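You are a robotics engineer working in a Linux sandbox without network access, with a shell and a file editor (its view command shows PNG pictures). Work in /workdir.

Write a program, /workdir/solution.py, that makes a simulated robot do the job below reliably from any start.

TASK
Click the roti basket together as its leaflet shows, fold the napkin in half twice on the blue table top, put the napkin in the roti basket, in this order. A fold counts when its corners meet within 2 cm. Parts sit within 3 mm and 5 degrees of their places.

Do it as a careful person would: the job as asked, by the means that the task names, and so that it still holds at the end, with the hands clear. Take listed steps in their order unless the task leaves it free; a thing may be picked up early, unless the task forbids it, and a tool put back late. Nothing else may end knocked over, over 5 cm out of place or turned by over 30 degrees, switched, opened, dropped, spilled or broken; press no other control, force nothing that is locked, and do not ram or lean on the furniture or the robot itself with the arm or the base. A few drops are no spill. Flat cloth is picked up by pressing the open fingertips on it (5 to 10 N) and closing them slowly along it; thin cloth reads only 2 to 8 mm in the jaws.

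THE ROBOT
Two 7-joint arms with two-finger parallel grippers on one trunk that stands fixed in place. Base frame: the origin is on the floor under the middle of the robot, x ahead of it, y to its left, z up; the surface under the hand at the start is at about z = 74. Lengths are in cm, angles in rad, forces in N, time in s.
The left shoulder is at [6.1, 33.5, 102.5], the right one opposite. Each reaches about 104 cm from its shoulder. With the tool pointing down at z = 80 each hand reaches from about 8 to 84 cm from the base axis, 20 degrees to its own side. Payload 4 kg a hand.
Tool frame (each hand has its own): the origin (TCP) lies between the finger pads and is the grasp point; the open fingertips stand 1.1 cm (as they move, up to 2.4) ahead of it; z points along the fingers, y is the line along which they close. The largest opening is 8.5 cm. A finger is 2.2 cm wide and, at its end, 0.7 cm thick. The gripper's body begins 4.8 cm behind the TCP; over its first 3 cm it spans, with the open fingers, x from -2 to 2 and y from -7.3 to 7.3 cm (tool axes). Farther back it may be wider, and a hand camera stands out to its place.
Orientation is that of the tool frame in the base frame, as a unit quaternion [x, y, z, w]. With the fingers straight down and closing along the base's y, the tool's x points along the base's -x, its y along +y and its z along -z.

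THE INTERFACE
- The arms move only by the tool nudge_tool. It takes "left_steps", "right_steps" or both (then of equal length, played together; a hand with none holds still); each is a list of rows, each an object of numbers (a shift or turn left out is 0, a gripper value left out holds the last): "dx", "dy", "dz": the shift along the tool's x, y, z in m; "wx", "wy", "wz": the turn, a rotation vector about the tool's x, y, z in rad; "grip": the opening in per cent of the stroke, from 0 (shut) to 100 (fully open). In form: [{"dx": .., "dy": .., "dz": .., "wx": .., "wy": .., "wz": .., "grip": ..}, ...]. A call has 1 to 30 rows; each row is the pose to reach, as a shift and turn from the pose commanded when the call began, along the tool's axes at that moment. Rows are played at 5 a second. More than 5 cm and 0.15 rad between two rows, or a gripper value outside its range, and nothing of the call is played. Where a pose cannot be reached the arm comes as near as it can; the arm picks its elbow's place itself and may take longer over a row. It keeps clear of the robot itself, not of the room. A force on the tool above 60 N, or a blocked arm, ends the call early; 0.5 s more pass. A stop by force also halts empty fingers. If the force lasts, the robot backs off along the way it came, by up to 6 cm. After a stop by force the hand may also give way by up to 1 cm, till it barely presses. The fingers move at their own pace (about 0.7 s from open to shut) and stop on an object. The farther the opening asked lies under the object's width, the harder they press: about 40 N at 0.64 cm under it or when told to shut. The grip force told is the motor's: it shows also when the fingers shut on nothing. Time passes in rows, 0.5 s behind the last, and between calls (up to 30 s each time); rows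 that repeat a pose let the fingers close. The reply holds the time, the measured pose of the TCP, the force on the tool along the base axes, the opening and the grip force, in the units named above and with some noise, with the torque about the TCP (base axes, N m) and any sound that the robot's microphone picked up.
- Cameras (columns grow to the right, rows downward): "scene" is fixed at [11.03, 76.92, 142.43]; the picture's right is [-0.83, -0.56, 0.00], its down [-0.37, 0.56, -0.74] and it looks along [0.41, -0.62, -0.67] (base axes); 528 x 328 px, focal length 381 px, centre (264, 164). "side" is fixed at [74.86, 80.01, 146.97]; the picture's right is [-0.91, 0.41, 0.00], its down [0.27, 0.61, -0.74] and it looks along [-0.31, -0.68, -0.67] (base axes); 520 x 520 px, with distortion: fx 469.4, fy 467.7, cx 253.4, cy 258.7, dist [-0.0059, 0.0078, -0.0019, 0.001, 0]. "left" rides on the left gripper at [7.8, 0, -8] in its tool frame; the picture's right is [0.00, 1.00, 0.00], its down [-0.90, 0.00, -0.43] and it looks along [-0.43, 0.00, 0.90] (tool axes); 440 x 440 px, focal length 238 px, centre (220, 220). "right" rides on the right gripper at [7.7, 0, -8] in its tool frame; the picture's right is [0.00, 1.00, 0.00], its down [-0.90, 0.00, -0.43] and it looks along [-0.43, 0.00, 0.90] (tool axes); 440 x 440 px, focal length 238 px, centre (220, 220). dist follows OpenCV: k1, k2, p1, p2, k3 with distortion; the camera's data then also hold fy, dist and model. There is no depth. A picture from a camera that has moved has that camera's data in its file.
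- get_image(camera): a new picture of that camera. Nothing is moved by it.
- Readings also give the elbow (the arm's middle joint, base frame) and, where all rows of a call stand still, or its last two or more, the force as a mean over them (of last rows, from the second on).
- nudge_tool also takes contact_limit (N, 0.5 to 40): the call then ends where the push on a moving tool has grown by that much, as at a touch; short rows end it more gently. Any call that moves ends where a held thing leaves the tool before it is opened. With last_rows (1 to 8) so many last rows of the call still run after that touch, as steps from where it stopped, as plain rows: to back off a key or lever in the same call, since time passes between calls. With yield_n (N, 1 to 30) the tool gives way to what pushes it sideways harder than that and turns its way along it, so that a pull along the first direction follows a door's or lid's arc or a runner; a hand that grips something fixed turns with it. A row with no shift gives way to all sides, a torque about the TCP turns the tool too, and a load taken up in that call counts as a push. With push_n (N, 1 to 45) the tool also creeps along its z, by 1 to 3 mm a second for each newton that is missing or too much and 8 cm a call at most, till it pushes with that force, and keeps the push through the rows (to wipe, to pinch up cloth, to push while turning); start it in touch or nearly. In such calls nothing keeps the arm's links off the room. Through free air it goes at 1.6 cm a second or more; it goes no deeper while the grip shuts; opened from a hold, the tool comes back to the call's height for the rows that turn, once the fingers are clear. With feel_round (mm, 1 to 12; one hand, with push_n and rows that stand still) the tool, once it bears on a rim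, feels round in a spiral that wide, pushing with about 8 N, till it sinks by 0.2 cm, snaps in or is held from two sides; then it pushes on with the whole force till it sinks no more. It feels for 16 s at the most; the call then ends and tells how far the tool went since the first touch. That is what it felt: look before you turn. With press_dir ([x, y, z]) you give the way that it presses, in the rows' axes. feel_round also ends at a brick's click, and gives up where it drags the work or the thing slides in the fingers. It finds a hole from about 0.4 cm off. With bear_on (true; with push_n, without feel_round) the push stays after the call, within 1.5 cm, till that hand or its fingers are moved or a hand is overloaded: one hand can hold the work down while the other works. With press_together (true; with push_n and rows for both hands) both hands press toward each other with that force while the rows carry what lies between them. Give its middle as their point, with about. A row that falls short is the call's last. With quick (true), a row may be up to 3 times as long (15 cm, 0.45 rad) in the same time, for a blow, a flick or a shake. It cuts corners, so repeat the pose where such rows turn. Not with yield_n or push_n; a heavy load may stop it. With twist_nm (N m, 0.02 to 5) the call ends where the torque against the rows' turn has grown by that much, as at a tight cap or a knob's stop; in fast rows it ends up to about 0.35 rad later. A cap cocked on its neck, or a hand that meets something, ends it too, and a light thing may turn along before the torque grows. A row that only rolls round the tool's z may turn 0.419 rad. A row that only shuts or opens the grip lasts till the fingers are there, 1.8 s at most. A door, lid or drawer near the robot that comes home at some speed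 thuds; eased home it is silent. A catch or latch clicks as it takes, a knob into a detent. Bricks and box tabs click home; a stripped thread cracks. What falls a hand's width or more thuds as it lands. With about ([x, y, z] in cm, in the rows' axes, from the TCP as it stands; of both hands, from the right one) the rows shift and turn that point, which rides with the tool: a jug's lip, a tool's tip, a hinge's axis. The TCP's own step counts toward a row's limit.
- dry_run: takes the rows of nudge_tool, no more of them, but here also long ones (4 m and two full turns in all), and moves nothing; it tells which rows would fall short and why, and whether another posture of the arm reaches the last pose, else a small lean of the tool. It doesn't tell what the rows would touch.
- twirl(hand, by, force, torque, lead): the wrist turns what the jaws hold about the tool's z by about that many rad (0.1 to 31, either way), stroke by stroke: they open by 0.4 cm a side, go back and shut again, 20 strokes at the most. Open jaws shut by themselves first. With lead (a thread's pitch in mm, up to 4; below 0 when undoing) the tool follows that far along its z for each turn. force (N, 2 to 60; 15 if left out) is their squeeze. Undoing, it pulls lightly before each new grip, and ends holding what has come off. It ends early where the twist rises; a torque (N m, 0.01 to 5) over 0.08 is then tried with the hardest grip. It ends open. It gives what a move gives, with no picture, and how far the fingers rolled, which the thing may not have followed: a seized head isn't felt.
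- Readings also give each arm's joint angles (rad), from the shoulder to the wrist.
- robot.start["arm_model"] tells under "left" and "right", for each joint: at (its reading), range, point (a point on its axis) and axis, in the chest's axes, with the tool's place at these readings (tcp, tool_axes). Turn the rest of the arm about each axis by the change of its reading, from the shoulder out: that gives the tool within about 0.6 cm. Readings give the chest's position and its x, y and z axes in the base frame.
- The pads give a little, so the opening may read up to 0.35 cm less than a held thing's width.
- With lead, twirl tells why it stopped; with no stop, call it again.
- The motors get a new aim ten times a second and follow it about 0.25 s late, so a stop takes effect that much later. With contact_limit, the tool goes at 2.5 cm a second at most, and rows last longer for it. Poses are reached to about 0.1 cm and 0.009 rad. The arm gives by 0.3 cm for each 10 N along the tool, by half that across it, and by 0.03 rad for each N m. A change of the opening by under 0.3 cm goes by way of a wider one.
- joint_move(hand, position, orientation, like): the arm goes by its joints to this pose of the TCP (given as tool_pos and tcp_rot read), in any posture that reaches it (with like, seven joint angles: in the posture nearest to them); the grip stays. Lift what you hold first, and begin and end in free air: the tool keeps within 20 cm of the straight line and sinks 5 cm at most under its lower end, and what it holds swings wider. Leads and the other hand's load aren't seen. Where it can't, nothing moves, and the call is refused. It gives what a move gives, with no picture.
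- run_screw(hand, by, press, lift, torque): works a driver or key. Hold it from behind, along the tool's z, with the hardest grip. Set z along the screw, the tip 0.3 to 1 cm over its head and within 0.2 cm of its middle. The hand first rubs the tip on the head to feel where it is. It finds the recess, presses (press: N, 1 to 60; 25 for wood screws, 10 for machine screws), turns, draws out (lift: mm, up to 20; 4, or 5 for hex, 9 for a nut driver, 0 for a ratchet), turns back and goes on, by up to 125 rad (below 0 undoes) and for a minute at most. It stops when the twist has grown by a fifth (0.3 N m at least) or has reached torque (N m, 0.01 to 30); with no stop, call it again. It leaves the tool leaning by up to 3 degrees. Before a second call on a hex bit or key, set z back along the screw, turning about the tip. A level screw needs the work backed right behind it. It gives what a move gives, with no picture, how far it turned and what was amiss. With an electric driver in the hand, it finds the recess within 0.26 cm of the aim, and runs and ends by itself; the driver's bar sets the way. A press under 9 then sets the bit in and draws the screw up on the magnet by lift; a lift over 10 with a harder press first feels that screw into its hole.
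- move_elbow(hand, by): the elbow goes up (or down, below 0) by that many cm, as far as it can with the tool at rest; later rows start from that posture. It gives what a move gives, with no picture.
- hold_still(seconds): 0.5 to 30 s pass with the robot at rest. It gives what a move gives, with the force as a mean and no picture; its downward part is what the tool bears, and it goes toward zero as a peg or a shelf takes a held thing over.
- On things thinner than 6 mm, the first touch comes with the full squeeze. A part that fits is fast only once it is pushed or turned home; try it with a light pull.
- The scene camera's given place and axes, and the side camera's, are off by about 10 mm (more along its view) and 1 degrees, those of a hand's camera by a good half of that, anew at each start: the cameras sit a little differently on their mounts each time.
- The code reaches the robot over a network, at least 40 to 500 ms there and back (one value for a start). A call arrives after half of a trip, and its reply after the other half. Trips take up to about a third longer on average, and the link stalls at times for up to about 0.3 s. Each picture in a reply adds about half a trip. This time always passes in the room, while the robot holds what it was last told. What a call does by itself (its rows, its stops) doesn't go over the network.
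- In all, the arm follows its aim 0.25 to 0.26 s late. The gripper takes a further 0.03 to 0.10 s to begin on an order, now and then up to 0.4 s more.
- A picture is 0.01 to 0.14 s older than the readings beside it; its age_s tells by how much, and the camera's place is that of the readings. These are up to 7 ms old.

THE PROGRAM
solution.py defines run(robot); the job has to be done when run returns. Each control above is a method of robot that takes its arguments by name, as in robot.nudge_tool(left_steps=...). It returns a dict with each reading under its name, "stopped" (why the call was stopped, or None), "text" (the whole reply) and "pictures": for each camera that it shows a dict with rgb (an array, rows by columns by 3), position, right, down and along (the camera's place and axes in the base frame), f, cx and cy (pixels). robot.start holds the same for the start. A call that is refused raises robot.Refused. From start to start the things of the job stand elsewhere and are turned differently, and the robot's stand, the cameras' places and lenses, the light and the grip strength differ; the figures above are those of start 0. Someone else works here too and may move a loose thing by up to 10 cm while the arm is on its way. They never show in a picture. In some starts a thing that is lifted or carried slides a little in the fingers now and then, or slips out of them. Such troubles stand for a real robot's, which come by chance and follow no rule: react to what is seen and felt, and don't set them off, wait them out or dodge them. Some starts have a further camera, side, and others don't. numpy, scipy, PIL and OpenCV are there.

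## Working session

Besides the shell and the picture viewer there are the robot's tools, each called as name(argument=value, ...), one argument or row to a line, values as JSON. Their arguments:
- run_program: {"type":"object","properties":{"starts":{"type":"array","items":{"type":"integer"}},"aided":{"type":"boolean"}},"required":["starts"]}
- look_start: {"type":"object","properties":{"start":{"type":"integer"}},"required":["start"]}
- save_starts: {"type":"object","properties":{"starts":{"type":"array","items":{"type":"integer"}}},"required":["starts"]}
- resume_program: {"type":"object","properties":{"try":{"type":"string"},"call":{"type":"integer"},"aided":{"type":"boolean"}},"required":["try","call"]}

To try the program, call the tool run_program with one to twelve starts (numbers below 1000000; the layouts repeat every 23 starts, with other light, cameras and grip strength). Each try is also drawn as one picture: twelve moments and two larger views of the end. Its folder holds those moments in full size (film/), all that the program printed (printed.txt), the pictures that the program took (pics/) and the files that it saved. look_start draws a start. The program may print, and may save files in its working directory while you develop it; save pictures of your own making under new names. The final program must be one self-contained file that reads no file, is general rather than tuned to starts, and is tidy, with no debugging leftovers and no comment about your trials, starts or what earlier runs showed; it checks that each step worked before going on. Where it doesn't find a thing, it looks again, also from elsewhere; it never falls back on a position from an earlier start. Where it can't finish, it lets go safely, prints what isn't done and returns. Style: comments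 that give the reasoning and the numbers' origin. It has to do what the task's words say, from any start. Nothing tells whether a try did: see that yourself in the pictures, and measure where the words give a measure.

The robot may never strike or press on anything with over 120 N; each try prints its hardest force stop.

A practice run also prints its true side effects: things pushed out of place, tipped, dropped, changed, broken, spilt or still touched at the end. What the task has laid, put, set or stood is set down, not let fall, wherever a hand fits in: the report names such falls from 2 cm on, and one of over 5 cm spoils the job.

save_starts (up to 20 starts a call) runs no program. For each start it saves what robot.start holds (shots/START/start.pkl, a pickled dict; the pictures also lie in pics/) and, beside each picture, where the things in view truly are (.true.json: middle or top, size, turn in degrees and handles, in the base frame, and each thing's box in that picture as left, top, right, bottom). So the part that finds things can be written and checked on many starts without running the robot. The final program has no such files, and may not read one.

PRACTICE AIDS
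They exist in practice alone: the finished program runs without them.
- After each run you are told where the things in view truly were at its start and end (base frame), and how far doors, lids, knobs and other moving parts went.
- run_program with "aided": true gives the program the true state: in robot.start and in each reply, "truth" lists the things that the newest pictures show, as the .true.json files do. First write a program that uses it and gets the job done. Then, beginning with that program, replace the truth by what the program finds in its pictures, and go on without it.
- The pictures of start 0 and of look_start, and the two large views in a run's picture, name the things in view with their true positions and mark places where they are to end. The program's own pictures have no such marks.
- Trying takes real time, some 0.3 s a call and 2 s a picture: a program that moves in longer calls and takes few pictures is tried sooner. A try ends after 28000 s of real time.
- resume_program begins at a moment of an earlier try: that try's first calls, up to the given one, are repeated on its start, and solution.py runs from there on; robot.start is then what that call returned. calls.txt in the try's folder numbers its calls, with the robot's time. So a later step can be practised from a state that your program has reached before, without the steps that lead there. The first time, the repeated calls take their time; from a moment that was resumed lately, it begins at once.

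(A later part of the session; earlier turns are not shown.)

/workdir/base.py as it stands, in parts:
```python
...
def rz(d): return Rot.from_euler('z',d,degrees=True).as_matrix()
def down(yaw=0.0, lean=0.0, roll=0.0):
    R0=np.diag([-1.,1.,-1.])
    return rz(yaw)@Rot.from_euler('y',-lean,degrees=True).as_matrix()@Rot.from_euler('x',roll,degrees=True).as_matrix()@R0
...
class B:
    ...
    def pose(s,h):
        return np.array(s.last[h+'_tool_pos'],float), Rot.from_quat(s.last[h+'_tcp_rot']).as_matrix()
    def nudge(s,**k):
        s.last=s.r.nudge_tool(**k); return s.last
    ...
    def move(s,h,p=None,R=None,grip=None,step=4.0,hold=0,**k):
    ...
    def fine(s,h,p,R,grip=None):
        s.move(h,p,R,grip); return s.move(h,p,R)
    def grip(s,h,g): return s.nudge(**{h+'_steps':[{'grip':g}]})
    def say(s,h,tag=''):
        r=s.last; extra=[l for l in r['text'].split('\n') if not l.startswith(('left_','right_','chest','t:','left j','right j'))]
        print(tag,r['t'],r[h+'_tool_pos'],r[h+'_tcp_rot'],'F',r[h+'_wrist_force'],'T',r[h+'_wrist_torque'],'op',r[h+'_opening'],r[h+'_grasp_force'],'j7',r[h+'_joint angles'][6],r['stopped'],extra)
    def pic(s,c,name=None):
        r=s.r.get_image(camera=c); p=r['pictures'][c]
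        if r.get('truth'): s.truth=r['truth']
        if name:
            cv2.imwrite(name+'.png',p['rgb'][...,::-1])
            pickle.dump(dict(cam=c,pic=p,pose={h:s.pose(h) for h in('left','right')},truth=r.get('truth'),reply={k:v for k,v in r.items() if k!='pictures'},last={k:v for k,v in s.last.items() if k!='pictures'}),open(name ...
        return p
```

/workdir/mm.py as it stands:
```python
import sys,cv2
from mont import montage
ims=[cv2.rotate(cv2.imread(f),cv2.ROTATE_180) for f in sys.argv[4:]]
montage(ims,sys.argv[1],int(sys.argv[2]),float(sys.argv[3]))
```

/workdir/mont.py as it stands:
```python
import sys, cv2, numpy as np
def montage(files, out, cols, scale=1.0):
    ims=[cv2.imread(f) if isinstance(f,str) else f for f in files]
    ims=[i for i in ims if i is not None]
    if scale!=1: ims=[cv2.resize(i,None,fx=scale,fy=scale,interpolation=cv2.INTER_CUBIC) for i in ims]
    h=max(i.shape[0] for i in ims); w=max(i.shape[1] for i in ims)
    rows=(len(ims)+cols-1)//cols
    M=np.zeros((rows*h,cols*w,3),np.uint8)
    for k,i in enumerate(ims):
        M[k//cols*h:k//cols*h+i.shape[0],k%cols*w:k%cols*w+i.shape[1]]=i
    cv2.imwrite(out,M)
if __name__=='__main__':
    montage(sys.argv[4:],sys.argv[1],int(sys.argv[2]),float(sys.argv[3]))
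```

run_program(
  starts=[0],
)

```text
start 0: the program ran to its end; ended at 83 s after 58 calls; force stops 0; side effects: none; picture: runs/005_start0/film.png
truly, at the start (base frame, cm): roti basket middle [57.6, -37.9, 76.2], turned -93.0 degrees; steam grid middle [49.2, 22.5, 74.8], turned 91.0 degrees; steam grid middle [48.7, 42.1, 74.8], turned 159.0 degrees; basket handle middle [68.0, 33.8, 77.2], turned -90.0 degrees; rim trim middle [43.7, -29.8, 74.6], turned -89.0 degrees; basket handle middle [68.0, 26.8, 77.2], turned -90.0 degrees; rim trim middle [74.8, -32.1, 74.6], turned -77.0 degrees; napkin middle [57.6, -2.8, 74.0], its own corners [[41.2, 12.2, 74.1], [42.6, -18.0, 74.1], [73.0, -17.3, 74.2], [71.6, 13.0, 74.1]], 100% lying open; blue table top top [70.0, -6.7, 74.0], turned -90.0 degrees; roti basket top [57.6, -37.9, 75.2], turned -93.0 degrees; roti basket leaflet middle [86.2, 4.4, 87.3], turned -90.0 degrees
truly, at the end (base frame, cm): roti basket middle [57.6, -37.9, 76.2], turned -93.0 degrees; steam grid middle [49.2, 22.5, 74.8], turned 91.0 degrees; steam grid middle [48.7, 42.1, 74.8], turned 159.0 degrees; basket handle middle [68.0, 33.8, 77.2], turned -90.0 degrees; rim trim middle [43.7, -29.8, 74.6], turned -89.0 degrees; basket handle middle [68.0, 26.8, 77.2], turned -90.0 degrees; rim trim middle [74.8, -32.1, 74.6], turned -77.0 degrees; napkin middle [57.6, -2.8, 74.0], its own corners [[41.2, 12.2, 74.1], [42.6, -18.0, 74.1], [73.0, -17.3, 74.2], [71.6, 13.0, 74.1]], 100% lying open; blue table top top [70.0, -6.7, 74.0], turned -90.0 degrees; roti basket top [57.6, -37.9, 75.2], turned -93.0 degrees
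np.float64(1.5103677522778716))
 49.7 [53.01, -2.69, 90.15] [0.495, 0.859, 0.065, -0.11] F [-0.5, 0.7, 0.2] T [-0.02, -0.02, 0.01] op 8.53 0.1 j7 1.302 None []
(np.float64(58.85354624196269), np.float64(1.7751120114143815))
 52.9 [52.77, -2.7, 85.87] [0.814, 0.572, -0.087, 0.059] F [0.4, -0.4, 0.4] T [0.04, -0.03, -0.01] op 8.53 0.1 j7 0.34 None []
(np.float64(62.797390963281345), np.float64(0.5420161664125088))
 55.8 [53.05, -2.9, 84.03] [0.985, 0.17, -0.001, 0.001] F [0.4, -0.3, -1.0] T [0.0, -0.01, 0.03] op 8.53 0.1 j7 -0.398 None []
(np.float64(57.504810743594376), np.float64(-0.23705685464299633))
 57.7 [53.17, -2.88, 89.82] [0.976, 0.173, 0.129, -0.025] F [1.3, -0.2, -0.6] T [0.04, 0.04, 0.02] op 8.53 0.0 j7 -0.485 None []
(np.float64(51.27129670628588), np.float64(-0.32799523170067696))
 61.6 [52.88, -2.76, 86.23] [0.962, -0.254, -0.1, -0.026] F [-0.5, -0.2, -0.4] T [-0.01, -0.04, 0.0] op 8.53 0.0 j7 -1.005 None []
(np.float64(60.82078997397859), np.float64(-0.9277163526109058))
 64.7 [52.96, -2.8, 83.98] [0.764, -0.645, -0.002, 0.0] F [-1.8, 0.1, -0.3] T [0.0, -0.04, -0.01] op 8.53 0.1 j7 -1.871 None []
(np.float64(57.428896609943706), np.float64(-1.9776305443625268))
 66.6 [52.99, -2.81, 90.1] [0.759, -0.639, 0.099, 0.082] F [-0.2, -0.5, -1.0] T [0.03, 0.0, 0.02] op 8.53 0.1 j7 -2.028 None []
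(np.float64(62.10419987753541), np.float64(-2.171725434112397))
0.02 68.3 [53.01, -2.77, 90.02] [0.759, -0.638, 0.101, 0.084] F [-0.4, 0.6, 0.7] T [0.01, 0.0, 0.01] op 8.53 0.0 j7 -2.03 None []
0.05 69.5 [53.05, -2.82, 90.0] [0.759, -0.638, 0.101, 0.084] F [0.1, -0.9, 0.3] T [0.0, 0.01, -0.02] op 8.53 0.0 j7 -2.03 None []
0.1 70.5 [53.02, -2.99, 90.03] [0.759, -0.638, 0.102, 0.083] F [-0.9, 0.2, -0.1] T [0.0, -0.01, -0.03] op 8.53 0.1 j7 -2.028 None []
0.2 71.7 [53.11, -3.09, 90.13] [0.759, -0.638, 0.101, 0.084] F [-0.2, -0.9, 0.5] T [0.02, 0.01, -0.01] op 8.53 0.1 j7 -2.026 None []
-0.02 72.8 [53.1, -3.08, 90.13] [0.759, -0.638, 0.101, 0.084] F [0.0, 0.0, -0.6] T [-0.01, -0.01, 0.01] op 8.53 0.0 j7 -2.026 None []
-0.05 73.9 [53.09, -3.09, 90.01] [0.759, -0.638, 0.101, 0.084] F [0.1, -0.4, -0.3] T [-0.02, -0.02, 0.02] op 8.53 0.0 j7 -2.026 None []
-0.1 75.0 [53.12, -2.94, 90.0] [0.759, -0.638, 0.101, 0.084] F [-0.3, -0.4, -0.7] T [0.0, -0.01, -0.01] op 8.53 0.1 j7 -2.028 None []
-0.2 76.1 [53.04, -2.83, 89.9] [0.759, -0.638, 0.101, 0.084] F [0.3, -0.1, -0.7] T [0.0, 0.01, -0.02] op 8.53 0.0 j7 -2.03 None []
dict_keys(['stopped', 'text', 'taken', 'pictures'])
```

```bash
cd /workdir; cut -c1-150 runs/005_start0/printed.txt | head -34; python3 -c "
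import pickle
d=pickle.load(open('runs/005_start0/cal_left00.pkl','rb')); print(d['reply'])"
```

```text
left (np.float64(63.064073766289475), np.float64(2.645203675981163)) [0.239, 0.623, -0.497, 1.086, 0.283, 1.496, 2.464]
right (np.float64(54.31693965343561), np.float64(3.136908117745241)) [-0.632, 0.684, -1.124, 1.47, 0.621, 1.375, 2.62]
 3.9 [52.9, -2.69, 86.06] [-0.088, 0.991, 0.009, 0.103] F [0.8, -0.4, -0.6] T [-0.02, 0.04, -0.02] op 8.52 0.0 j7 1.901 None []
(np.float64(56.80614033642701), np.float64(2.0947809138377607))
 6.8 [53.07, -2.94, 83.95] [-0.501, 0.866, 0.001, 0.002] F [0.0, -0.2, -0.3] T [0.01, 0.0, 0.01] op 8.52 0.0 j7 1.311 None []
(np.float64(60.748154291613304), np.float64(1.4280675377362049))
 8.7 [52.93, -2.88, 90.22] [-0.494, 0.86, -0.066, -0.112] F [-0.1, 0.4, -0.5] T [0.03, 0.0, 0.01] op 8.52 0.1 j7 1.508 None []
(np.float64(61.29547982434971), np.float64(1.6814068466893541))
 11.8 [53.16, -2.68, 85.78] [0.815, -0.57, -0.087, -0.058] F [-0.9, 0.0, -0.3] T [-0.02, 0.03, 0.0] op 8.52 0.0 j7 0.511 None []
(np.float64(66.37446366915829), np.float64(0.49218670502620676))
 14.7 [53.0, -2.78, 84.03] [0.985, -0.173, 0.0, 0.001] F [-0.2, 0.4, -0.1] T [-0.04, 0.01, -0.04] op 8.52 0.0 j7 -0.204 None []
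(np.float64(60.57579533394132), np.float64(-0.3087879552623949))
 16.7 [53.0, -2.78, 89.89] [0.976, -0.174, 0.128, 0.022] F [-0.1, 0.7, -0.1] T [-0.03, 0.04, 0.01] op 8.52 0.1 j7 -0.269 None []
(np.float64(54.58122233197742), np.float64(-0.434319004515441))
 19.8 [52.97, -2.79, 86.14] [0.96, 0.259, -0.099, 0.029] F [0.2, -0.1, -0.7] T [0.0, 0.01, 0.0] op 8.52 0.0 j7 -0.869 None []
(np.float64(63.38707507066745), np.float64(-1.0223759791808764))
 22.7 [52.98, -2.8, 83.88] [0.767, 0.641, 0.0, -0.002] F [0.6, -0.3, -0.3] T [-0.02, 0.01, -0.01] op 8.52 0.0 j7 -1.719 None []
(np.float64(60.68827870928493), np.float64(-2.052091685887958))
 24.6 [52.84, -2.77, 90.14] [0.76, 0.637, 0.099, -0.082] F [-0.3, -1.1, -0.9] T [0.02, -0.03, 0.0] op 8.52 0.1 j7 -1.901 None []
(np.float64(65.60133829809854), np.float64(-2.2097422971471783))
0.02 26.3 [52.86, -2.77, 90.11] [0.76, 0.637, 0.099, -0.082] F [-0.6, 0.5, 0.0] T [-0.01, 0.0, -0.01] op 8.52 0.1 j7 -1.901 None []
0.05 27.4 [52.86, -2.76, 90.12] [0.76, 0.637, 0.099, -0.082] F [0.0, 0.5, 0.0] T [0.01, -0.02, -0.01] op 8.52 0.1 j7 -1.901 None []
0.1 28.5 [52.95, -2.68, 90.12] [0.76, 0.637, 0.099, -0.082] F [-0.3, 0.0, -0.1] T [0.0, -0.03, -0.01] op 8.52 0.0 j7 -1.899 None []
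0.2 29.6 [53.08, -2.49, 90.26] [0.759, 0.638, 0.099, -0.082] F [0.1, 0.5, -0.1] T [-0.01, 0.01, -0.02] op 8.52 0.1 j7 -1.895 None []
-0.02 30.8 [53.07, -2.51, 90.24] [0.76, 0.637, 0.099, -0.082] F [-0.6, 1.0, 0.3] T [-0.01, -0.03, 0.01] op 8.52 0.1 j7 -1.895 None []
-0.05 31.9 [52.97, -2.57, 90.12] [0.76, 0.637, 0.099, -0.082] F [0.3, -0.1, -0.4] T [-0.02, 0.0, 0.05] op 8.52 0.0 j7 -1.897 None []
-0.1 33.0 [53.03, -2.66, 90.14] [0.76, 0.637, 0.099, -0.082] F [0.0, 0.1, -0.5] T [-0.02, -0.01, 0.0] op 8.52 0.0 j7 -1.899 None []
-0.2 34.1 [52.91, -2.88, 90.12] [0.76, 0.637, 0.099, -0.082] F [-0.6, -0.2, -0.5] T [0.02, -0.02, 0.04] op 8.52 0.0 j7 -1.902 None []
 44.2 [53.11, -2.94, 85.99] [0.085, 0.991, -0.008, 0.103] F [-0.3, -0.3, 0.8] T [0.0, 0.04, 0.01] op 8.53 0.2 j7 1.684 None []
(np.float64(53.365049077349525), np.float64(2.1710843236832718))
 47.1 [53.06, -2.62, 84.01] [0.502, 0.865, 0.0, -0.001] F [0.5, -0.4, 0.9] T [-0.04, 0.01, 0.01] op 8.53 0.0 j7 1.105 None []
(np.float64(57.605836400263335), np.float64(1.5103677522778716))
 49.7 [53.01, -2.69, 90.15] [0.495, 0.859, 0.065, -0.11] F [-0.5, 0.7, 0.2] T [-0.02, -0.02, 0.01] op 8.53 0.1 j7 1.302 None []
(np.float64(58.85354624196269), np.float64(1.7751120114143815))
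{'stopped': None, 'text': 'taken', 'taken': ''}
```

```bash
cd /workdir; cat > caltest.py <<'E'
import pickle,glob,sys,numpy as np,cv2
from scipy.spatial.transform import Rotation as Rot
from scipy.optimize import least_squares
NOMR=Rot.from_euler('xyz',[-25.5,0,90],degrees=True).as_matrix(); NOMP=np.array([7.75,0,-8.0])
class V:
    def __init__(s,d,src):
        p=d['pic']; s.rgb=p['rgb']; s.f=p['f']; s.c=np.array([p['cx'],p['cy']])-0.5
        s.P,s.R=d['pose'][d['cam']]
        if src=='cam':
            s.p0=np.array(p['position']); s.C0=Rot.from_matrix(np.c_[p['right'],p['down'],p['along']]).as_matrix()
        else:
            s.p0=s.P+s.R@NOMP; s.C0=s.R@NOMR
        s.set(np.zeros(6))
    def set(s,x):
        s.p=s.p0+s.C0@x[:3]; s.C=s.C0@Rot.from_rotvec(x[3:6]).as_matrix()
    def proj(s,X):
        q=(X-s.p)@s.C; return q[...,:2]/q[...,2:]*s.f+s.c
    def back(s,uv,z):
        d=np.concatenate([(uv-s.c)/s.f,np.ones(uv.shape[:-1]+(1,))],-1)@s.C.T
        return s.p+d*((z-s.p[2])/d[...,2])[...,None]
def ortho(v,o,n,res,z):
    g=np.arange(n)*res
    X=np.stack(np.broadcast_arrays(o[0]+g[:,None],o[1]+g[None,:],z),-1)
    uv=v.proj(X).astype(np.float32)
    return cv2.remap(v.rgb,uv[...,0],uv[...,1],cv2.INTER_LINEAR)
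def matches(vs,o,z,rad,res=0.1,n=340,h=14):
    F=[];M=[]
    for v in vs:
        im=ortho(v,o,n,res,z).astype(np.float32)
        ok=(im.max(-1)>60).astype(np.uint8)
        g=np.log(im[...,2]+10); g=cv2.GaussianBlur(g,(0,0),1.0)-cv2.GaussianBlur(g,(0,0),6)
        F.append(g); M.append(cv2.erode(ok,np.ones((2*h+17,)*2,np.uint8),borderValue=0))
    out=[]
    for i in range(len(vs)):
        for j in range(i+1,len(vs)):
            if rad>5 and j>i+2: continue
            for a in range(h+rad+1,n-h-rad-1,20):
                for b in range(h+rad+1,n-h-rad-1,20):
                    if not(M[i][a,b] and M[j][a,b]): continue
                    t=F[i][a-h:a+h+1,b-h:b+h+1]
                    if t.std()<0.03: continue
                    r=cv2.matchTemplate(F[j][a-h-rad:a+h+rad+1,b-h-rad:b+h+rad+1],t,cv2.TM_CCOEFF_NORMED)
                    u,w=np.unravel_index(r.argmax(),r.shape)
                    if r[u,w]<0.8 or min(u,w)==0 or max(u,w)==2*rad: continue
                    du=0.5*(r[u-1,w]-r[u+1,w])/(r[u-1,w]-2*r[u,w]+r[u+1,w]); dw=0.5*(r[u,w-1]-r[u,w+1])/(r[u,w-1]-2*r[u,w]+r[u,w+1])
                    A=np.array([o[0]+a*res,o[1]+b*res,z]); Bq=A+[(u-rad+du)*res,(w-rad+dw)*res,0]
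                    out.append((i,j,*vs[i].proj(A),*vs[j].proj(Bq)))
    return np.array(out)
def solve(vs,m,x,fixz=None):
    I=m[:,0].astype(int);J=m[:,1].astype(int)
    def res(x):
        A=np.zeros((len(m),3));Bq=A.copy()
        z=x[6] if fixz is None else fixz
        for k,v in enumerate(vs):
            v.set(x); A[I==k]=v.back(m[I==k,2:4],z); Bq[J==k]=v.back(m[J==k,4:6],z)
        return (A-Bq)[:,:2].ravel()
    r=least_squares(res,x,loss='soft_l1',f_scale=0.03,x_scale=[1,1,1,.03,.03,.03,1]); e=res(r.x).reshape(-1,2)
    return r.x,e
if __name__=='__main__':
  for h in('left','right'):
    for src in('cam','tool'):
        vs=[V(pickle.load(open(f,'rb')),src) for f in sorted(glob.glob(f'{sys.argv[1]}/cal_{h}*.pkl'))]
        x=np.r_[np.zeros(6),74.15]; o=np.array([57.6-17,-2.8-17])
        for rad in(14,5,3):
            m=matches(vs,o,x[6],rad); x,e=solve(vs,m,x)
        print(h,src,len(m),np.round(x[:3],3),np.round(np.degrees(x[3:6]),2),round(x[6],3),'med err',np.median(np.linalg.norm(e,axis=1)).round(4))
        print('   in tool', np.round([v.R.T@(v.p-v.P) for v in vs],2).mean(0))
E
python3 caltest.py runs/005_start0
```

```text
left cam 3726 [0.532 0.762 0.231] [-0.4   0.58 -0.01] 74.034 med err 0.0187
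   in tool [ 6.97555556  0.56666667 -8.05222222]
left tool 3745 [0.482 0.866 0.151] [-0.18  0.69  0.06] 74.191 med err 0.0576
   in tool [ 6.9   0.48 -8.24]
right cam 3846 [-0.248  0.278  0.849] [ 0.61 -0.12 -0.04] 74.094 med err 0.0171
   in tool [ 7.07888889 -0.27111111 -7.39777778]
right tool 3773 [-0.225  0.346  1.054] [ 0.67 -0.23  0.21] 74.081 med err 0.0446
   in tool [ 6.98 -0.23 -7.2 ]
```

```bash
cd /workdir; cat > e3.py <<'E'
def tr(b,name): return [(t.get('centre'),t.get('yaw'),t.get('tilt')) for t in b.truth if t['name']==name and 'centre' in t]
def touch(b,h,z,lim=3,**k):
    p,R=b.pose(h); return b.move(h,[p[0],p[1],z],R,step=0.25,contact_limit=lim,**k)
def run(robot):
    b=B(robot)
    h='right'
    b.move(h,[55,-56,85],down(-90))
    for g in (100,60,35,20,10,0):
        b.move(h,[55,-56,77.5],down(-90),grip=g,hold=4)
        touch(b,h,74); b.say(h,f'g{g}')
    b.move(h,[50,-45,95],down(-90),grip=100)
    h='left'
    R=down(1); b.move(h,[49.2,22.5,82],R,grip=25); b.fine(h,[49.2,22.5,78],R); b.pic(h,'g_pre')
    touch(b,h,75); b.say(h,'touch grid')
    p,_=b.pose(h); b.move(h,p+[0,0,0.2],R); b.grip(h,0); b.say(h,'grip')
    b.move(h,p+[0,0,4],R,hold=3); b.say(h,'lift'); b.pic(h,'g_held'); print(tr(b,'steam grid'))
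    b.move(h,p+[0,0,12],R); 
    b.move('right',[49,-8,82],down(-270,55)); b.pic('right','g_side'); b.say('right')
    b.move('right',[50,-35,95],down(-90))
    R=down(90); b.move(h,[50,-2,82],R); b.move(h,[50,-2,78],R); touch(b,h,75); b.say(h,'down'); b.grip(h,25); b.move(h,[50,-2,84],R); b.pic(h,'g_put'); print(tr(b,'steam grid'))
    b.move(h,[45,30,95],down(60))
    c,y,_=min(tr(b,'steam grid'),key=lambda t:t[0][1])
    h='right'; R=down(((y+90)%180)-180); b.move(h,[c[0],c[1],84],R,grip=25); b.fine(h,[c[0],c[1],78],R); touch(b,h,75); b.say(h,'touch grid')
    p,_=b.pose(h); b.move(h,p+[0,0,0.2],R); b.grip(h,0); b.say(h,'grip'); b.move(h,p+[0,0,7],R); b.pic(h,'g_held2'); print(tr(b,'steam grid'))
    q=np.array([57.6,-37.9,0])+rz(-93)@[4.95,0,0]; R=down(-183)
    b.move(h,q+[0,0,84],R); b.fine(h,q+[0,0,82.5],R); b.pic(h,'g_over'); print(tr(b,'steam grid'),q)
    touch(b,h,76,4); b.say(h,'in'); b.pic(h,'g_in'); print(tr(b,'steam grid'))
    for f in (5,10,15,20,30):
        b.nudge(right_steps=[{}]*8,push_n=f); b.say(h,f'push{f}')
    b.pic(h,'g_pushed'); print(tr(b,'steam grid'),tr(b,'roti basket'))
    b.nudge(right_steps=[{'dz':-0.002*i} for i in range(1,6)],contact_limit=5); b.say(h,'pull'); b.pic(h,'g_pulled'); print(tr(b,'steam grid'),tr(b,'roti basket'))
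    touch(b,h,76,4); b.say(h,'in')
    b.grip(h,25); b.move(h,q+[0,0,88],R); b.pic(h,'g_done')
E
cat base.py e3.py > solution.py
```

```text
(no output)
```

run_program(
  starts=[0],
  aided=true,
)

```text
start 0: the program ran to its end; ended at 117 s after 62 calls; force stops 0; side effects: none; picture: runs/006_start0/film.png
truly, at the start (base frame, cm): roti basket middle [57.6, -37.9, 76.2], turned -93.0 degrees; steam grid middle [49.2, 22.5, 74.8], turned 91.0 degrees; steam grid middle [48.7, 42.1, 74.8], turned 159.0 degrees; basket handle middle [68.0, 33.8, 77.2], turned -90.0 degrees; rim trim middle [43.7, -29.8, 74.6], turned -89.0 degrees; basket handle middle [68.0, 26.8, 77.2], turned -90.0 degrees; rim trim middle [74.8, -32.1, 74.6], turned -77.0 degrees; napkin middle [57.6, -2.8, 74.0], its own corners [[41.2, 12.2, 74.1], [42.6, -18.0, 74.1], [73.0, -17.3, 74.2], [71.6, 13.0, 74.1]], 100% lying open; blue table top top [70.0, -6.7, 74.0], turned -90.0 degrees; roti basket top [57.6, -37.9, 75.2], turned -93.0 degrees; roti basket leaflet middle [86.2, 4.4, 87.3], turned -90.0 degrees
truly, at the end (base frame, cm): roti basket middle [57.6, -37.9, 76.2], turned -93.0 degrees; steam grid middle [57.5, -42.9, 75.2], turned 87.0 degrees; steam grid middle [48.7, 42.1, 74.8], turned 159.0 degrees; basket handle middle [68.0, 33.8, 77.2], turned -90.0 degrees; rim trim middle [43.7, -29.8, 74.6], turned -89.0 degrees; basket handle middle [68.0, 26.8, 77.2], turned -90.0 degrees; rim trim middle [74.8, -32.1, 74.6], turned -77.0 degrees; napkin middle [57.6, -2.8, 74.0], its own corners [[41.2, 12.2, 74.1], [42.6, -18.0, 74.1], [73.0, -17.3, 74.2], [71.6, 13.0, 74.1]], 100% lying open; blue table top top [70.0, -6.7, 74.0],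 turned -90.0 degrees; roti basket top [57.6, -37.9, 75.2], turned -93.0 degrees
 the commanded pose now lies on the row's line, as far along as the tool got ["stopped in row 5 (right hand): the force on the tool changed by as much as was asked; the commanded pose now lies on the row's line, as far along as the tool got"]
grip 82.7 [50.11, -2.15, 77.48] [0.708, 0.706, 0.001, 0.0] F [0.0, 0.4, -0.1] T [0.0, 0.04, 0.01] op 0.4 35.7 j7 0.553 None []
[([50.1, -2.0, 81.7], -180.0, 0), ([48.7, 42.1, 74.8], 159.0, 0)]
[([57.3, -42.8, 79.9], 87.0, 1), ([48.7, 42.1, 74.8], 159.0, 0)] [ 57.34093702 -42.8432162    0.        ]
in 96.1 [57.25, -42.82, 77.82] [1.0, -0.023, 0.0, 0.001] F [0.3, 0.1, -0.2] T [-0.02, 0.0, -0.01] op 0.4 35.5 j7 0.016 stopped in row 20 (right hand): the force on the tool changed by as much as was asked; the commanded pose now lies on the row's line, as far along as the tool got ["stopped in row 20 (right hand): the force on the tool changed by as much as was asked; the commanded pose now lies on the row's line, as far along as the tool got"]
[([57.3, -42.8, 75.3], 87.0, 0), ([48.7, 42.1, 74.8], 159.0, 0)]
push5 99.2 [57.26, -42.88, 77.78] [1.0, -0.023, -0.001, 0.0] F [0.1, 0.7, 4.1] T [0.01, -0.1, 0.03] op 0.4 35.7 j7 0.019 None []
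push10 101.8 [57.28, -42.88, 77.78] [1.0, -0.023, -0.002, 0.001] F [-1.3, 0.5, 11.1] T [0.02, 0.37, -0.01] op 0.4 35.9 j7 0.017 None []
push15 104.3 [57.34, -42.87, 77.77] [1.0, -0.023, -0.002, 0.001] F [-3.0, -0.2, 15.5] T [-0.01, 0.34, 0.02] op 0.4 35.5 j7 0.017 None []
push20 106.8 [57.39, -42.88, 77.79] [1.0, -0.023, -0.002, 0.002] F [-3.2, -1.1, 18.8] T [-0.02, 0.04, 0.01] op 0.4 35.7 j7 0.017 None []
push30 109.3 [57.45, -42.89, 77.77] [1.0, -0.023, 0.0, 0.002] F [-7.8, 0.8, 31.6] T [0.04, 0.13, 0.01] op 0.4 36.0 j7 0.017 None []
[([57.5, -42.9, 75.2], 87.0, 0), ([48.7, 42.1, 74.8], 159.0, 0)] [([57.6, -37.9, 76.2], -93.0, 0)]
pull 111.8 [57.48, -42.9, 77.77] [1.0, -0.023, 0.001, 0.001] F [2.0, 0.5, 12.7] T [0.03, 0.25, 0.02] op 0.4 35.9 j7 0.019 None []
[([57.6, -42.9, 75.2], 87.0, 0), ([48.7, 42.1, 74.8], 159.0, 0)] [([57.6, -37.9, 76.2], -93.0, 0)]
in 113.5 [57.48, -42.9, 77.78] [1.0, -0.023, 0.0, 0.0] F [-0.1, 0.6, 0.0] T [0.0, -0.02, -0.05] op 0.4 36.1 j7 0.019 stopped in row 1 (right hand): the force on the tool changed by as much as was asked; the commanded pose now lies on the row's line, as far along as the tool got ["stopped in row 1 (right hand): the force on the tool changed by as much as was asked; the commanded pose now lies on the row's line, as far along as the tool got"]
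```

```bash
cd /workdir; d=$(ls -d runs/* | tail -1); cat $d/printed.txt | cut -c1-330;  python3 mm.py v/m.png 3 1.3 $d/g_{pre,held,side,over,pushed,done}.png
```

```text
g100 8.7 [54.89, -56.01, 75.08] [0.705, 0.71, -0.001, 0.003] F [0.7, -0.2, 0.9] T [0.01, 0.07, 0.0] op 8.53 0.2 j7 1.56 stopped in row 13 (right hand): the force on the tool changed by as much as was asked; the commanded pose now lies on the row's line, as far along as the tool got ["stopped in row 13 (right hand): the force on 
g60 13.1 [55.02, -55.97, 76.06] [0.708, 0.707, 0.0, 0.0] F [0.6, -0.1, -0.1] T [0.01, -0.01, -0.03] op 5.13 0.2 j7 1.567 stopped in row 8 (right hand): the force on the tool changed by as much as was asked; the commanded pose now lies on the row's line, as far along as the tool got ["stopped in row 8 (right hand): the force on t
g35 17.3 [55.07, -55.99, 76.35] [0.707, 0.707, 0.0, 0.0] F [0.1, -0.4, 0.3] T [-0.04, 0.02, -0.02] op 3.01 0.1 j7 1.571 stopped in row 7 (right hand): the force on the tool changed by as much as was asked; the commanded pose now lies on the row's line, as far along as the tool got ["stopped in row 7 (right hand): the force on th
g20 21.3 [54.98, -56.0, 76.42] [0.708, 0.707, 0.0, 0.0] F [0.0, -0.3, 0.2] T [0.03, -0.01, 0.0] op 1.73 0.0 j7 1.573 stopped in row 6 (right hand): the force on the tool changed by as much as was asked; the commanded pose now lies on the row's line, as far along as the tool got ["stopped in row 6 (right hand): the force on the t
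g10 25.5 [54.92, -55.99, 76.42] [0.707, 0.707, 0.0, 0.0] F [-0.2, -0.1, -0.3] T [0.04, 0.01, 0.0] op 0.85 0.0 j7 1.574 stopped in row 7 (right hand): the force on the tool changed by as much as was asked; the commanded pose now lies on the row's line, as far along as the tool got ["stopped in row 7 (right hand): the force on the
g0 29.7 [55.04, -56.03, 76.41] [0.707, 0.707, 0.0, 0.0] F [-0.4, 0.2, 0.9] T [0.0, -0.03, -0.02] op 0.02 32.4 j7 1.574 stopped in row 7 (right hand): the force on the tool changed by as much as was asked; the commanded pose now lies on the row's line, as far along as the tool got ["stopped in row 7 (right hand): the force on the
touch grid 39.4 [49.18, 22.38, 77.2] [-0.009, 1.0, -0.001, 0.002] F [-0.1, 0.0, 0.4] T [-0.01, 0.0, 0.0] op 2.11 0.0 j7 2.494 stopped in row 6 (left hand): the force on the tool changed by as much as was asked; the commanded pose now lies on the row's line, as far along as the tool got ["stopped in row 6 (left hand): the force o
grip 42.3 [49.23, 22.41, 77.38] [-0.009, 1.0, 0.0, -0.001] F [0.3, 0.2, 0.8] T [0.02, -0.03, 0.0] op 0.4 36.0 j7 2.499 None []
lift 44.1 [49.11, 22.2, 81.08] [-0.009, 1.0, 0.0, -0.001] F [0.1, -0.6, -0.4] T [-0.01, 0.03, -0.01] op 0.4 36.1 j7 2.522 None []
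[([49.1, 22.2, 78.6], 91.0, 0), ([48.7, 42.1, 74.8], 159.0, 0)]
 53.1 [48.87, -7.91, 82.14] [0.627, -0.627, -0.328, -0.325] F [0.7, 0.2, -0.7] T [-0.01, 0.0, 0.01] op 8.48 0.1 j7 -0.593 None []
down 66.7 [50.13, -2.13, 77.46] [-0.706, 0.708, 0.0, -0.001] F [0.2, 0.6, 0.7] T [-0.06, 0.0, 0.01] op 0.4 36.0 j7 0.876 stopped in row 4 (left hand): the force on the tool changed by as much as was asked; the commanded pose now lies on the row's line, as far along as the tool got ["stopped in row 4 (left hand): the force on the
[([50.1, -2.1, 74.9], -180.0, 0), ([48.7, 42.1, 74.8], 159.0, 0)]
touch grid 80.0 [50.11, -2.15, 77.25] [0.708, 0.706, 0.001, 0.0] F [-0.5, -0.7, 0.8] T [-0.02, 0.0, -0.03] op 2.1 0.2 j7 0.552 stopped in row 5 (right hand): the force on the tool changed by as much as was asked; the commanded pose now lies on the row's line, as far along as the tool got ["stopped in row 5 (right hand): the forc
grip 82.7 [50.11, -2.15, 77.48] [0.708, 0.706, 0.001, 0.0] F [0.0, 0.4, -0.1] T [0.0, 0.04, 0.01] op 0.4 35.7 j7 0.553 None []
[([50.1, -2.0, 81.7], -180.0, 0), ([48.7, 42.1, 74.8], 159.0, 0)]
[([57.3, -42.8, 79.9], 87.0, 1), ([48.7, 42.1, 74.8], 159.0, 0)] [ 57.34093702 -42.8432162    0.        ]
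in 96.1 [57.25, -42.82, 77.82] [1.0, -0.023, 0.0, 0.001] F [0.3, 0.1, -0.2] T [-0.02, 0.0, -0.01] op 0.4 35.5 j7 0.016 stopped in row 20 (right hand): the force on the tool changed by as much as was asked; the commanded pose now lies on the row's line, as far along as the tool got ["stopped in row 20 (right hand): the force on t
[([57.3, -42.8, 75.3], 87.0, 0), ([48.7, 42.1, 74.8], 159.0, 0)]
push5 99.2 [57.26, -42.88, 77.78] [1.0, -0.023, -0.001, 0.0] F [0.1, 0.7, 4.1] T [0.01, -0.1, 0.03] op 0.4 35.7 j7 0.019 None []
push10 101.8 [57.28, -42.88, 77.78] [1.0, -0.023, -0.002, 0.001] F [-1.3, 0.5, 11.1] T [0.02, 0.37, -0.01] op 0.4 35.9 j7 0.017 None []
push15 104.3 [57.34, -42.87, 77.77] [1.0, -0.023, -0.002, 0.001] F [-3.0, -0.2, 15.5] T [-0.01, 0.34, 0.02] op 0.4 35.5 j7 0.017 None []
push20 106.8 [57.39, -42.88, 77.79] [1.0, -0.023, -0.002, 0.002] F [-3.2, -1.1, 18.8] T [-0.02, 0.04, 0.01] op 0.4 35.7 j7 0.017 None []
push30 109.3 [57.45, -42.89, 77.77] [1.0, -0.023, 0.0, 0.002] F [-7.8, 0.8, 31.6] T [0.04, 0.13, 0.01] op 0.4 36.0 j7 0.017 None []
[([57.5, -42.9, 75.2], 87.0, 0), ([48.7, 42.1, 74.8], 159.0, 0)] [([57.6, -37.9, 76.2], -93.0, 0)]
pull 111.8 [57.48, -42.9, 77.77] [1.0, -0.023, 0.001, 0.001] F [2.0, 0.5, 12.7] T [0.03, 0.25, 0.02] op 0.4 35.9 j7 0.019 None []
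[([57.6, -42.9, 75.2], 87.0, 0), ([48.7, 42.1, 74.8], 159.0, 0)] [([57.6, -37.9, 76.2], -93.0, 0)]
in 113.5 [57.48, -42.9, 77.78] [1.0, -0.023, 0.0, 0.0] F [-0.1, 0.6, 0.0] T [0.0, -0.02, -0.05] op 0.4 36.1 j7 0.019 stopped in row 1 (right hand): the force on the tool changed by as much as was asked; the commanded pose now lies on the row's line, as far along as the tool got ["stopped in row 1 (right hand): the force on the t
```

View /workdir/v/m.png

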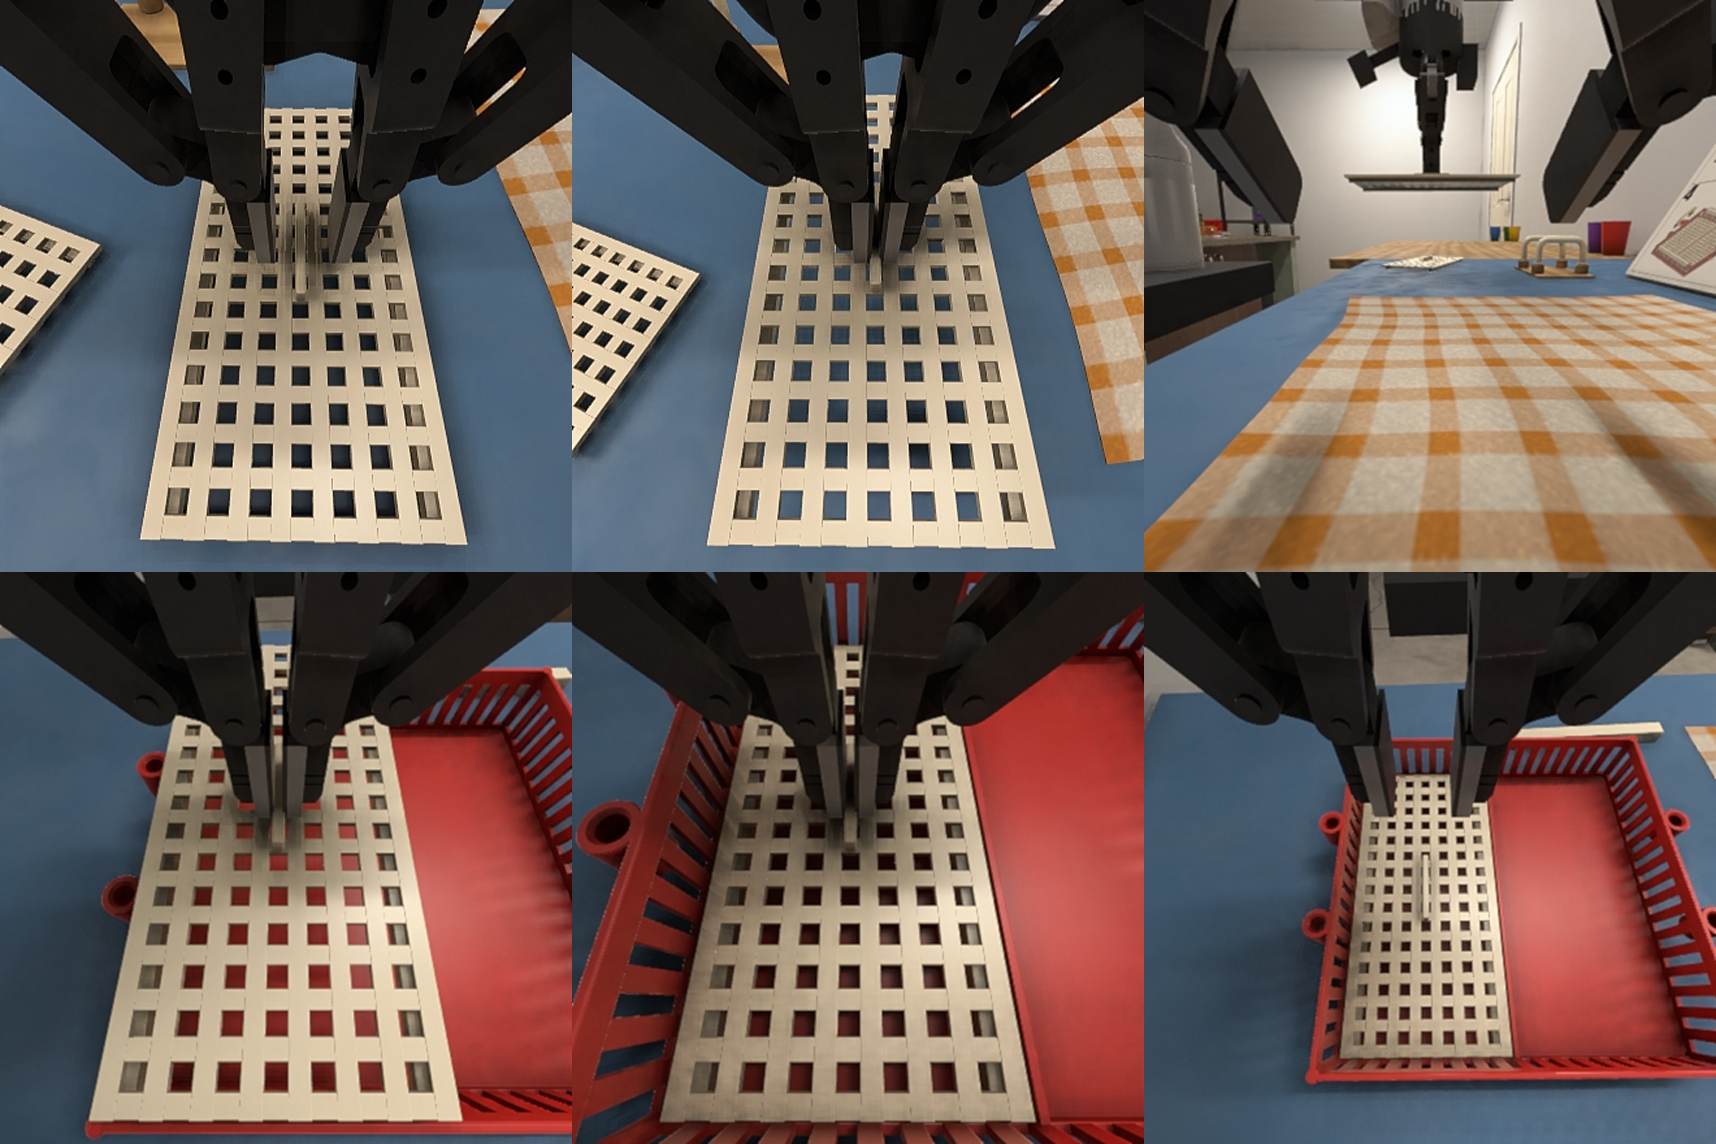

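```bash
cd /workdir; python3 - <<'E'
s=open('base.py').read()
s=s.replace("r['stopped'],extra)","(r['stopped'] or '')[:40],[e[:200] for e in extra if not e.startswith('stopped')])")
s+='''
def tr(b,name): return [(t.get('centre'),t.get('yaw'),t.get('tilt')) for t in b.truth if t['name']==name and 'centre' in t]
def touch(b,h,z,lim=3,**k):
    p,R=b.pose(h); return b.move(h,[p[0],p[1],z],R,step=0.25,contact_limit=lim,**k)
'''
open('base.py','w').write(s)
E
cat > e4.py <<'E'
def run(robot):
    b=B(robot); h='right'
    q=np.array([57.55,-42.9,0]); R=down(-183)
    b.fine(h,q+[0,0,78.5],R,grip=25); touch(b,h,76); b.say(h,'t'); p,_=b.pose(h); b.move(h,p+[0,0,0.15],R); b.grip(h,0)
    b.move(h,p+[0,0,1.0],R,step=0.2,hold=5); b.say(h,'pull'); b.pic(h,'g_pulled'); print(tr(b,'steam grid'),tr(b,'roti basket'))
    touch(b,h,76); b.say(h,'t')
    b.grip(h,25); b.move(h,q+[0,0,86],R)
    R=down(-89); b.move(h,[43.7,-29.8,84],R,grip=35); b.fine(h,[43.7,-29.8,77.2],R); b.pic(h,'t_pre'); touch(b,h,75); b.say(h,'t')
    p,_=b.pose(h); b.move(h,p+[0,0,0.25],R); b.grip(h,0); b.say(h,'grip'); b.move(h,p+[0,0,8],R); b.pic(h,'t_held'); print(tr(b,'rim trim'))
    b.move(h,[46,-12,86],R)
    b.move('left',[46,7,86],down(-90+0,62)); b.say('left'); b.pic('left','t_side')
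    b.move(h,[46,-9,86],down(-89-45)); b.pic('left','t_side2')
    b.move('left',[45,30,95],down(60))
    q=np.array([57.6,-37.9,0])+rz(-93)@[0,-10.1,0]; R=down(-93); print(q)
    b.move(h,q+[0,0,84],R); b.fine(h,q+[0,0,82],R); b.pic(h,'t_over'); print(tr(b,'rim trim'))
    touch(b,h,78,3); b.say(h,'in'); b.pic(h,'t_in'); print(tr(b,'rim trim'))
    for f in (5,10,15,20,30):
        b.nudge(right_steps=[{}]*8,push_n=f); b.say(h,f'push{f}'); b.pic(h); print(tr(b,'rim trim'),tr(b,'roti basket'))
    b.pic(h,'t_pushed')
    b.grip(h,35); b.say(h,'open'); b.move(h,q+[0,0,88],R); b.pic(h,'t_done'); print(tr(b,'rim trim'),tr(b,'roti basket'))
E
cat base.py e4.py > solution.py
```

```text
(no output)
```

resume_program(
  try="runs/006_start0",
  call=62,
  aided=true,
)

```text
start 0: the program ran to its end; ended at 194 s after 47 calls; force stops 0; side effects: none; picture: runs/007_start0/film.png
truly, at the start (base frame, cm): roti basket middle [57.6, -37.9, 76.2], turned -93.0 degrees; steam grid middle [49.2, 22.5, 74.8], turned 91.0 degrees; steam grid middle [48.7, 42.1, 74.8], turned 159.0 degrees; basket handle middle [68.0, 33.8, 77.2], turned -90.0 degrees; rim trim middle [43.7, -29.8, 74.6], turned -89.0 degrees; basket handle middle [68.0, 26.8, 77.2], turned -90.0 degrees; rim trim middle [74.8, -32.1, 74.6], turned -77.0 degrees; napkin middle [57.6, -2.8, 74.0], its own corners [[41.2, 12.2, 74.1], [42.6, -18.0, 74.1], [73.0, -17.3, 74.2], [71.6, 13.0, 74.1]], 100% lying open; blue table top top [70.0, -6.7, 74.0], turned -90.0 degrees; roti basket top [57.6, -37.9, 75.2], turned -93.0 degrees; roti basket leaflet middle [86.2, 4.4, 87.3], turned -90.0 degrees
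truly, at the end (base frame, cm): roti basket middle [57.6, -38.0, 76.2], turned -93.0 degrees; steam grid middle [57.6, -43.1, 75.2], turned 87.0 degrees; steam grid middle [48.7, 42.1, 74.8], turned 159.0 degrees; basket handle middle [68.0, 33.8, 77.2], turned -90.0 degrees; rim trim middle [47.5, -37.5, 78.3], turned -93.0 degrees; basket handle middle [68.0, 26.8, 77.2], turned -90.0 degrees; rim trim middle [74.8, -32.1, 74.6], turned -77.0 degrees; napkin middle [57.6, -2.8, 74.0], its own corners [[41.2, 12.2, 74.1], [42.6, -18.0, 74.1], [73.0, -17.3, 74.2], [71.6, 13.0, 74.1]], 100% lying open; blue table top top [70.0, -6.7, 74.0], turned -90.0 degrees; roti basket top [57.6, -38.0, 75.2], turned -93.0 degrees
7 0.026  []
[([57.5, -43.0, 76.1], 87.0, 0), ([48.7, 42.1, 74.8], 159.0, 0)] [([57.6, -37.9, 76.2], -93.0, 0)]
t 130.2 [57.67, -42.96, 77.72] [1.0, -0.024, 0.001, 0.002] F [0.3, 0.0, 0.4] T [-0.01, -0.09, 0.03] op 0.42 35.8 j7 0.024 stopped in row 6 (right hand): the force []
t 141.3 [43.7, -29.85, 76.46] [0.701, 0.713, 0.001, 0.001] F [0.2, -0.1, 0.5] T [0.02, 0.05, 0.01] op 3.0 0.0 j7 0.922 stopped in row 5 (right hand): the force []
grip 143.9 [43.68, -29.83, 76.69] [0.701, 0.713, 0.0, 0.0] F [0.4, 0.0, 0.5] T [0.02, 0.0, -0.02] op 1.18 39.8 j7 0.927  []
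[([43.5, -29.9, 82.4], -89.0, 0), ([74.8, -32.1, 74.6], -77.0, 0)]
 155.2 [45.95, 6.93, 85.98] [0.606, 0.606, -0.365, 0.363] F [-0.3, -0.3, 0.5] T [0.0, -0.02, 0.02] op 2.05 0.0 j7 -0.326  []
[ 47.5138417  -37.37140684   0.        ]
[([47.5, -37.4, 79.9], -93.0, 1), ([74.8, -32.1, 74.6], -77.0, 0)]
in 173.4 [47.37, -37.5, 81.2] [0.725, 0.689, 0.003, 0.003] F [0.7, 0.2, 1.2] T [0.01, -0.01, 0.0] op 1.18 40.0 j7 1.164 stopped in row 5 (right hand): the force []
[([47.4, -37.5, 79.1], -93.0, 0), ([74.8, -32.1, 74.6], -77.0, 0)]
push5 176.5 [47.45, -37.51, 80.89] [0.725, 0.688, 0.001, 0.001] F [-0.6, 0.0, 0.7] T [-0.05, 0.01, -0.02] op 1.18 40.0 j7 1.161  []
[([47.4, -37.5, 78.8], -93.0, 0), ([74.8, -32.1, 74.6], -77.0, 0)] [([57.6, -37.9, 76.2], -93.0, 0)]
push10 179.6 [47.46, -37.5, 80.34] [0.726, 0.688, 0.001, 0.001] F [-1.9, 0.1, 8.5] T [0.04, 0.17, -0.01] op 1.18 39.7 j7 1.154  ['heard: snap']
[([47.5, -37.5, 78.3], -93.0, 0), ([74.8, -32.1, 74.6], -77.0, 0)] [([57.6, -38.0, 76.2], -93.0, 0)]
push15 182.7 [47.46, -37.5, 80.34] [0.726, 0.688, 0.001, 0.001] F [-3.3, 0.9, 14.5] T [0.05, 0.14, 0.03] op 1.18 39.3 j7 1.154  []
[([47.5, -37.5, 78.3], -93.0, 0), ([74.8, -32.1, 74.6], -77.0, 0)] [([57.6, -38.0, 76.2], -93.0, 0)]
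push20 185.8 [47.47, -37.49, 80.33] [0.725, 0.688, 0.001, 0.002] F [-4.4, 0.3, 19.5] T [0.08, 0.17, -0.02] op 1.18 40.1 j7 1.154  []
[([47.5, -37.5, 78.3], -93.0, 0), ([74.8, -32.1, 74.6], -77.0, 0)] [([57.6, -38.0, 76.2], -93.0, 0)]
push30 189.0 [47.47, -37.5, 80.33] [0.725, 0.688, 0.002, 0.003] F [-5.8, 0.5, 27.7] T [0.11, 0.21, -0.02] op 1.18 39.6 j7 1.152  []
[([47.5, -37.5, 78.3], -93.0, 0), ([74.8, -32.1, 74.6], -77.0, 0)] [([57.6, -38.0, 76.2], -93.0, 0)]
open 191.9 [47.51, -37.53, 80.32] [0.725, 0.688, 0.001, 0.001] F [-0.5, 1.0, 1.0] T [0.0, 0.01, -0.02] op 3.0 0.0 j7 1.154  []
[([47.5, -37.5, 78.3], -93.0, 0), ([74.8, -32.1, 74.6], -77.0, 0)] [([57.6, -38.0, 76.2], -93.0, 0)]
```

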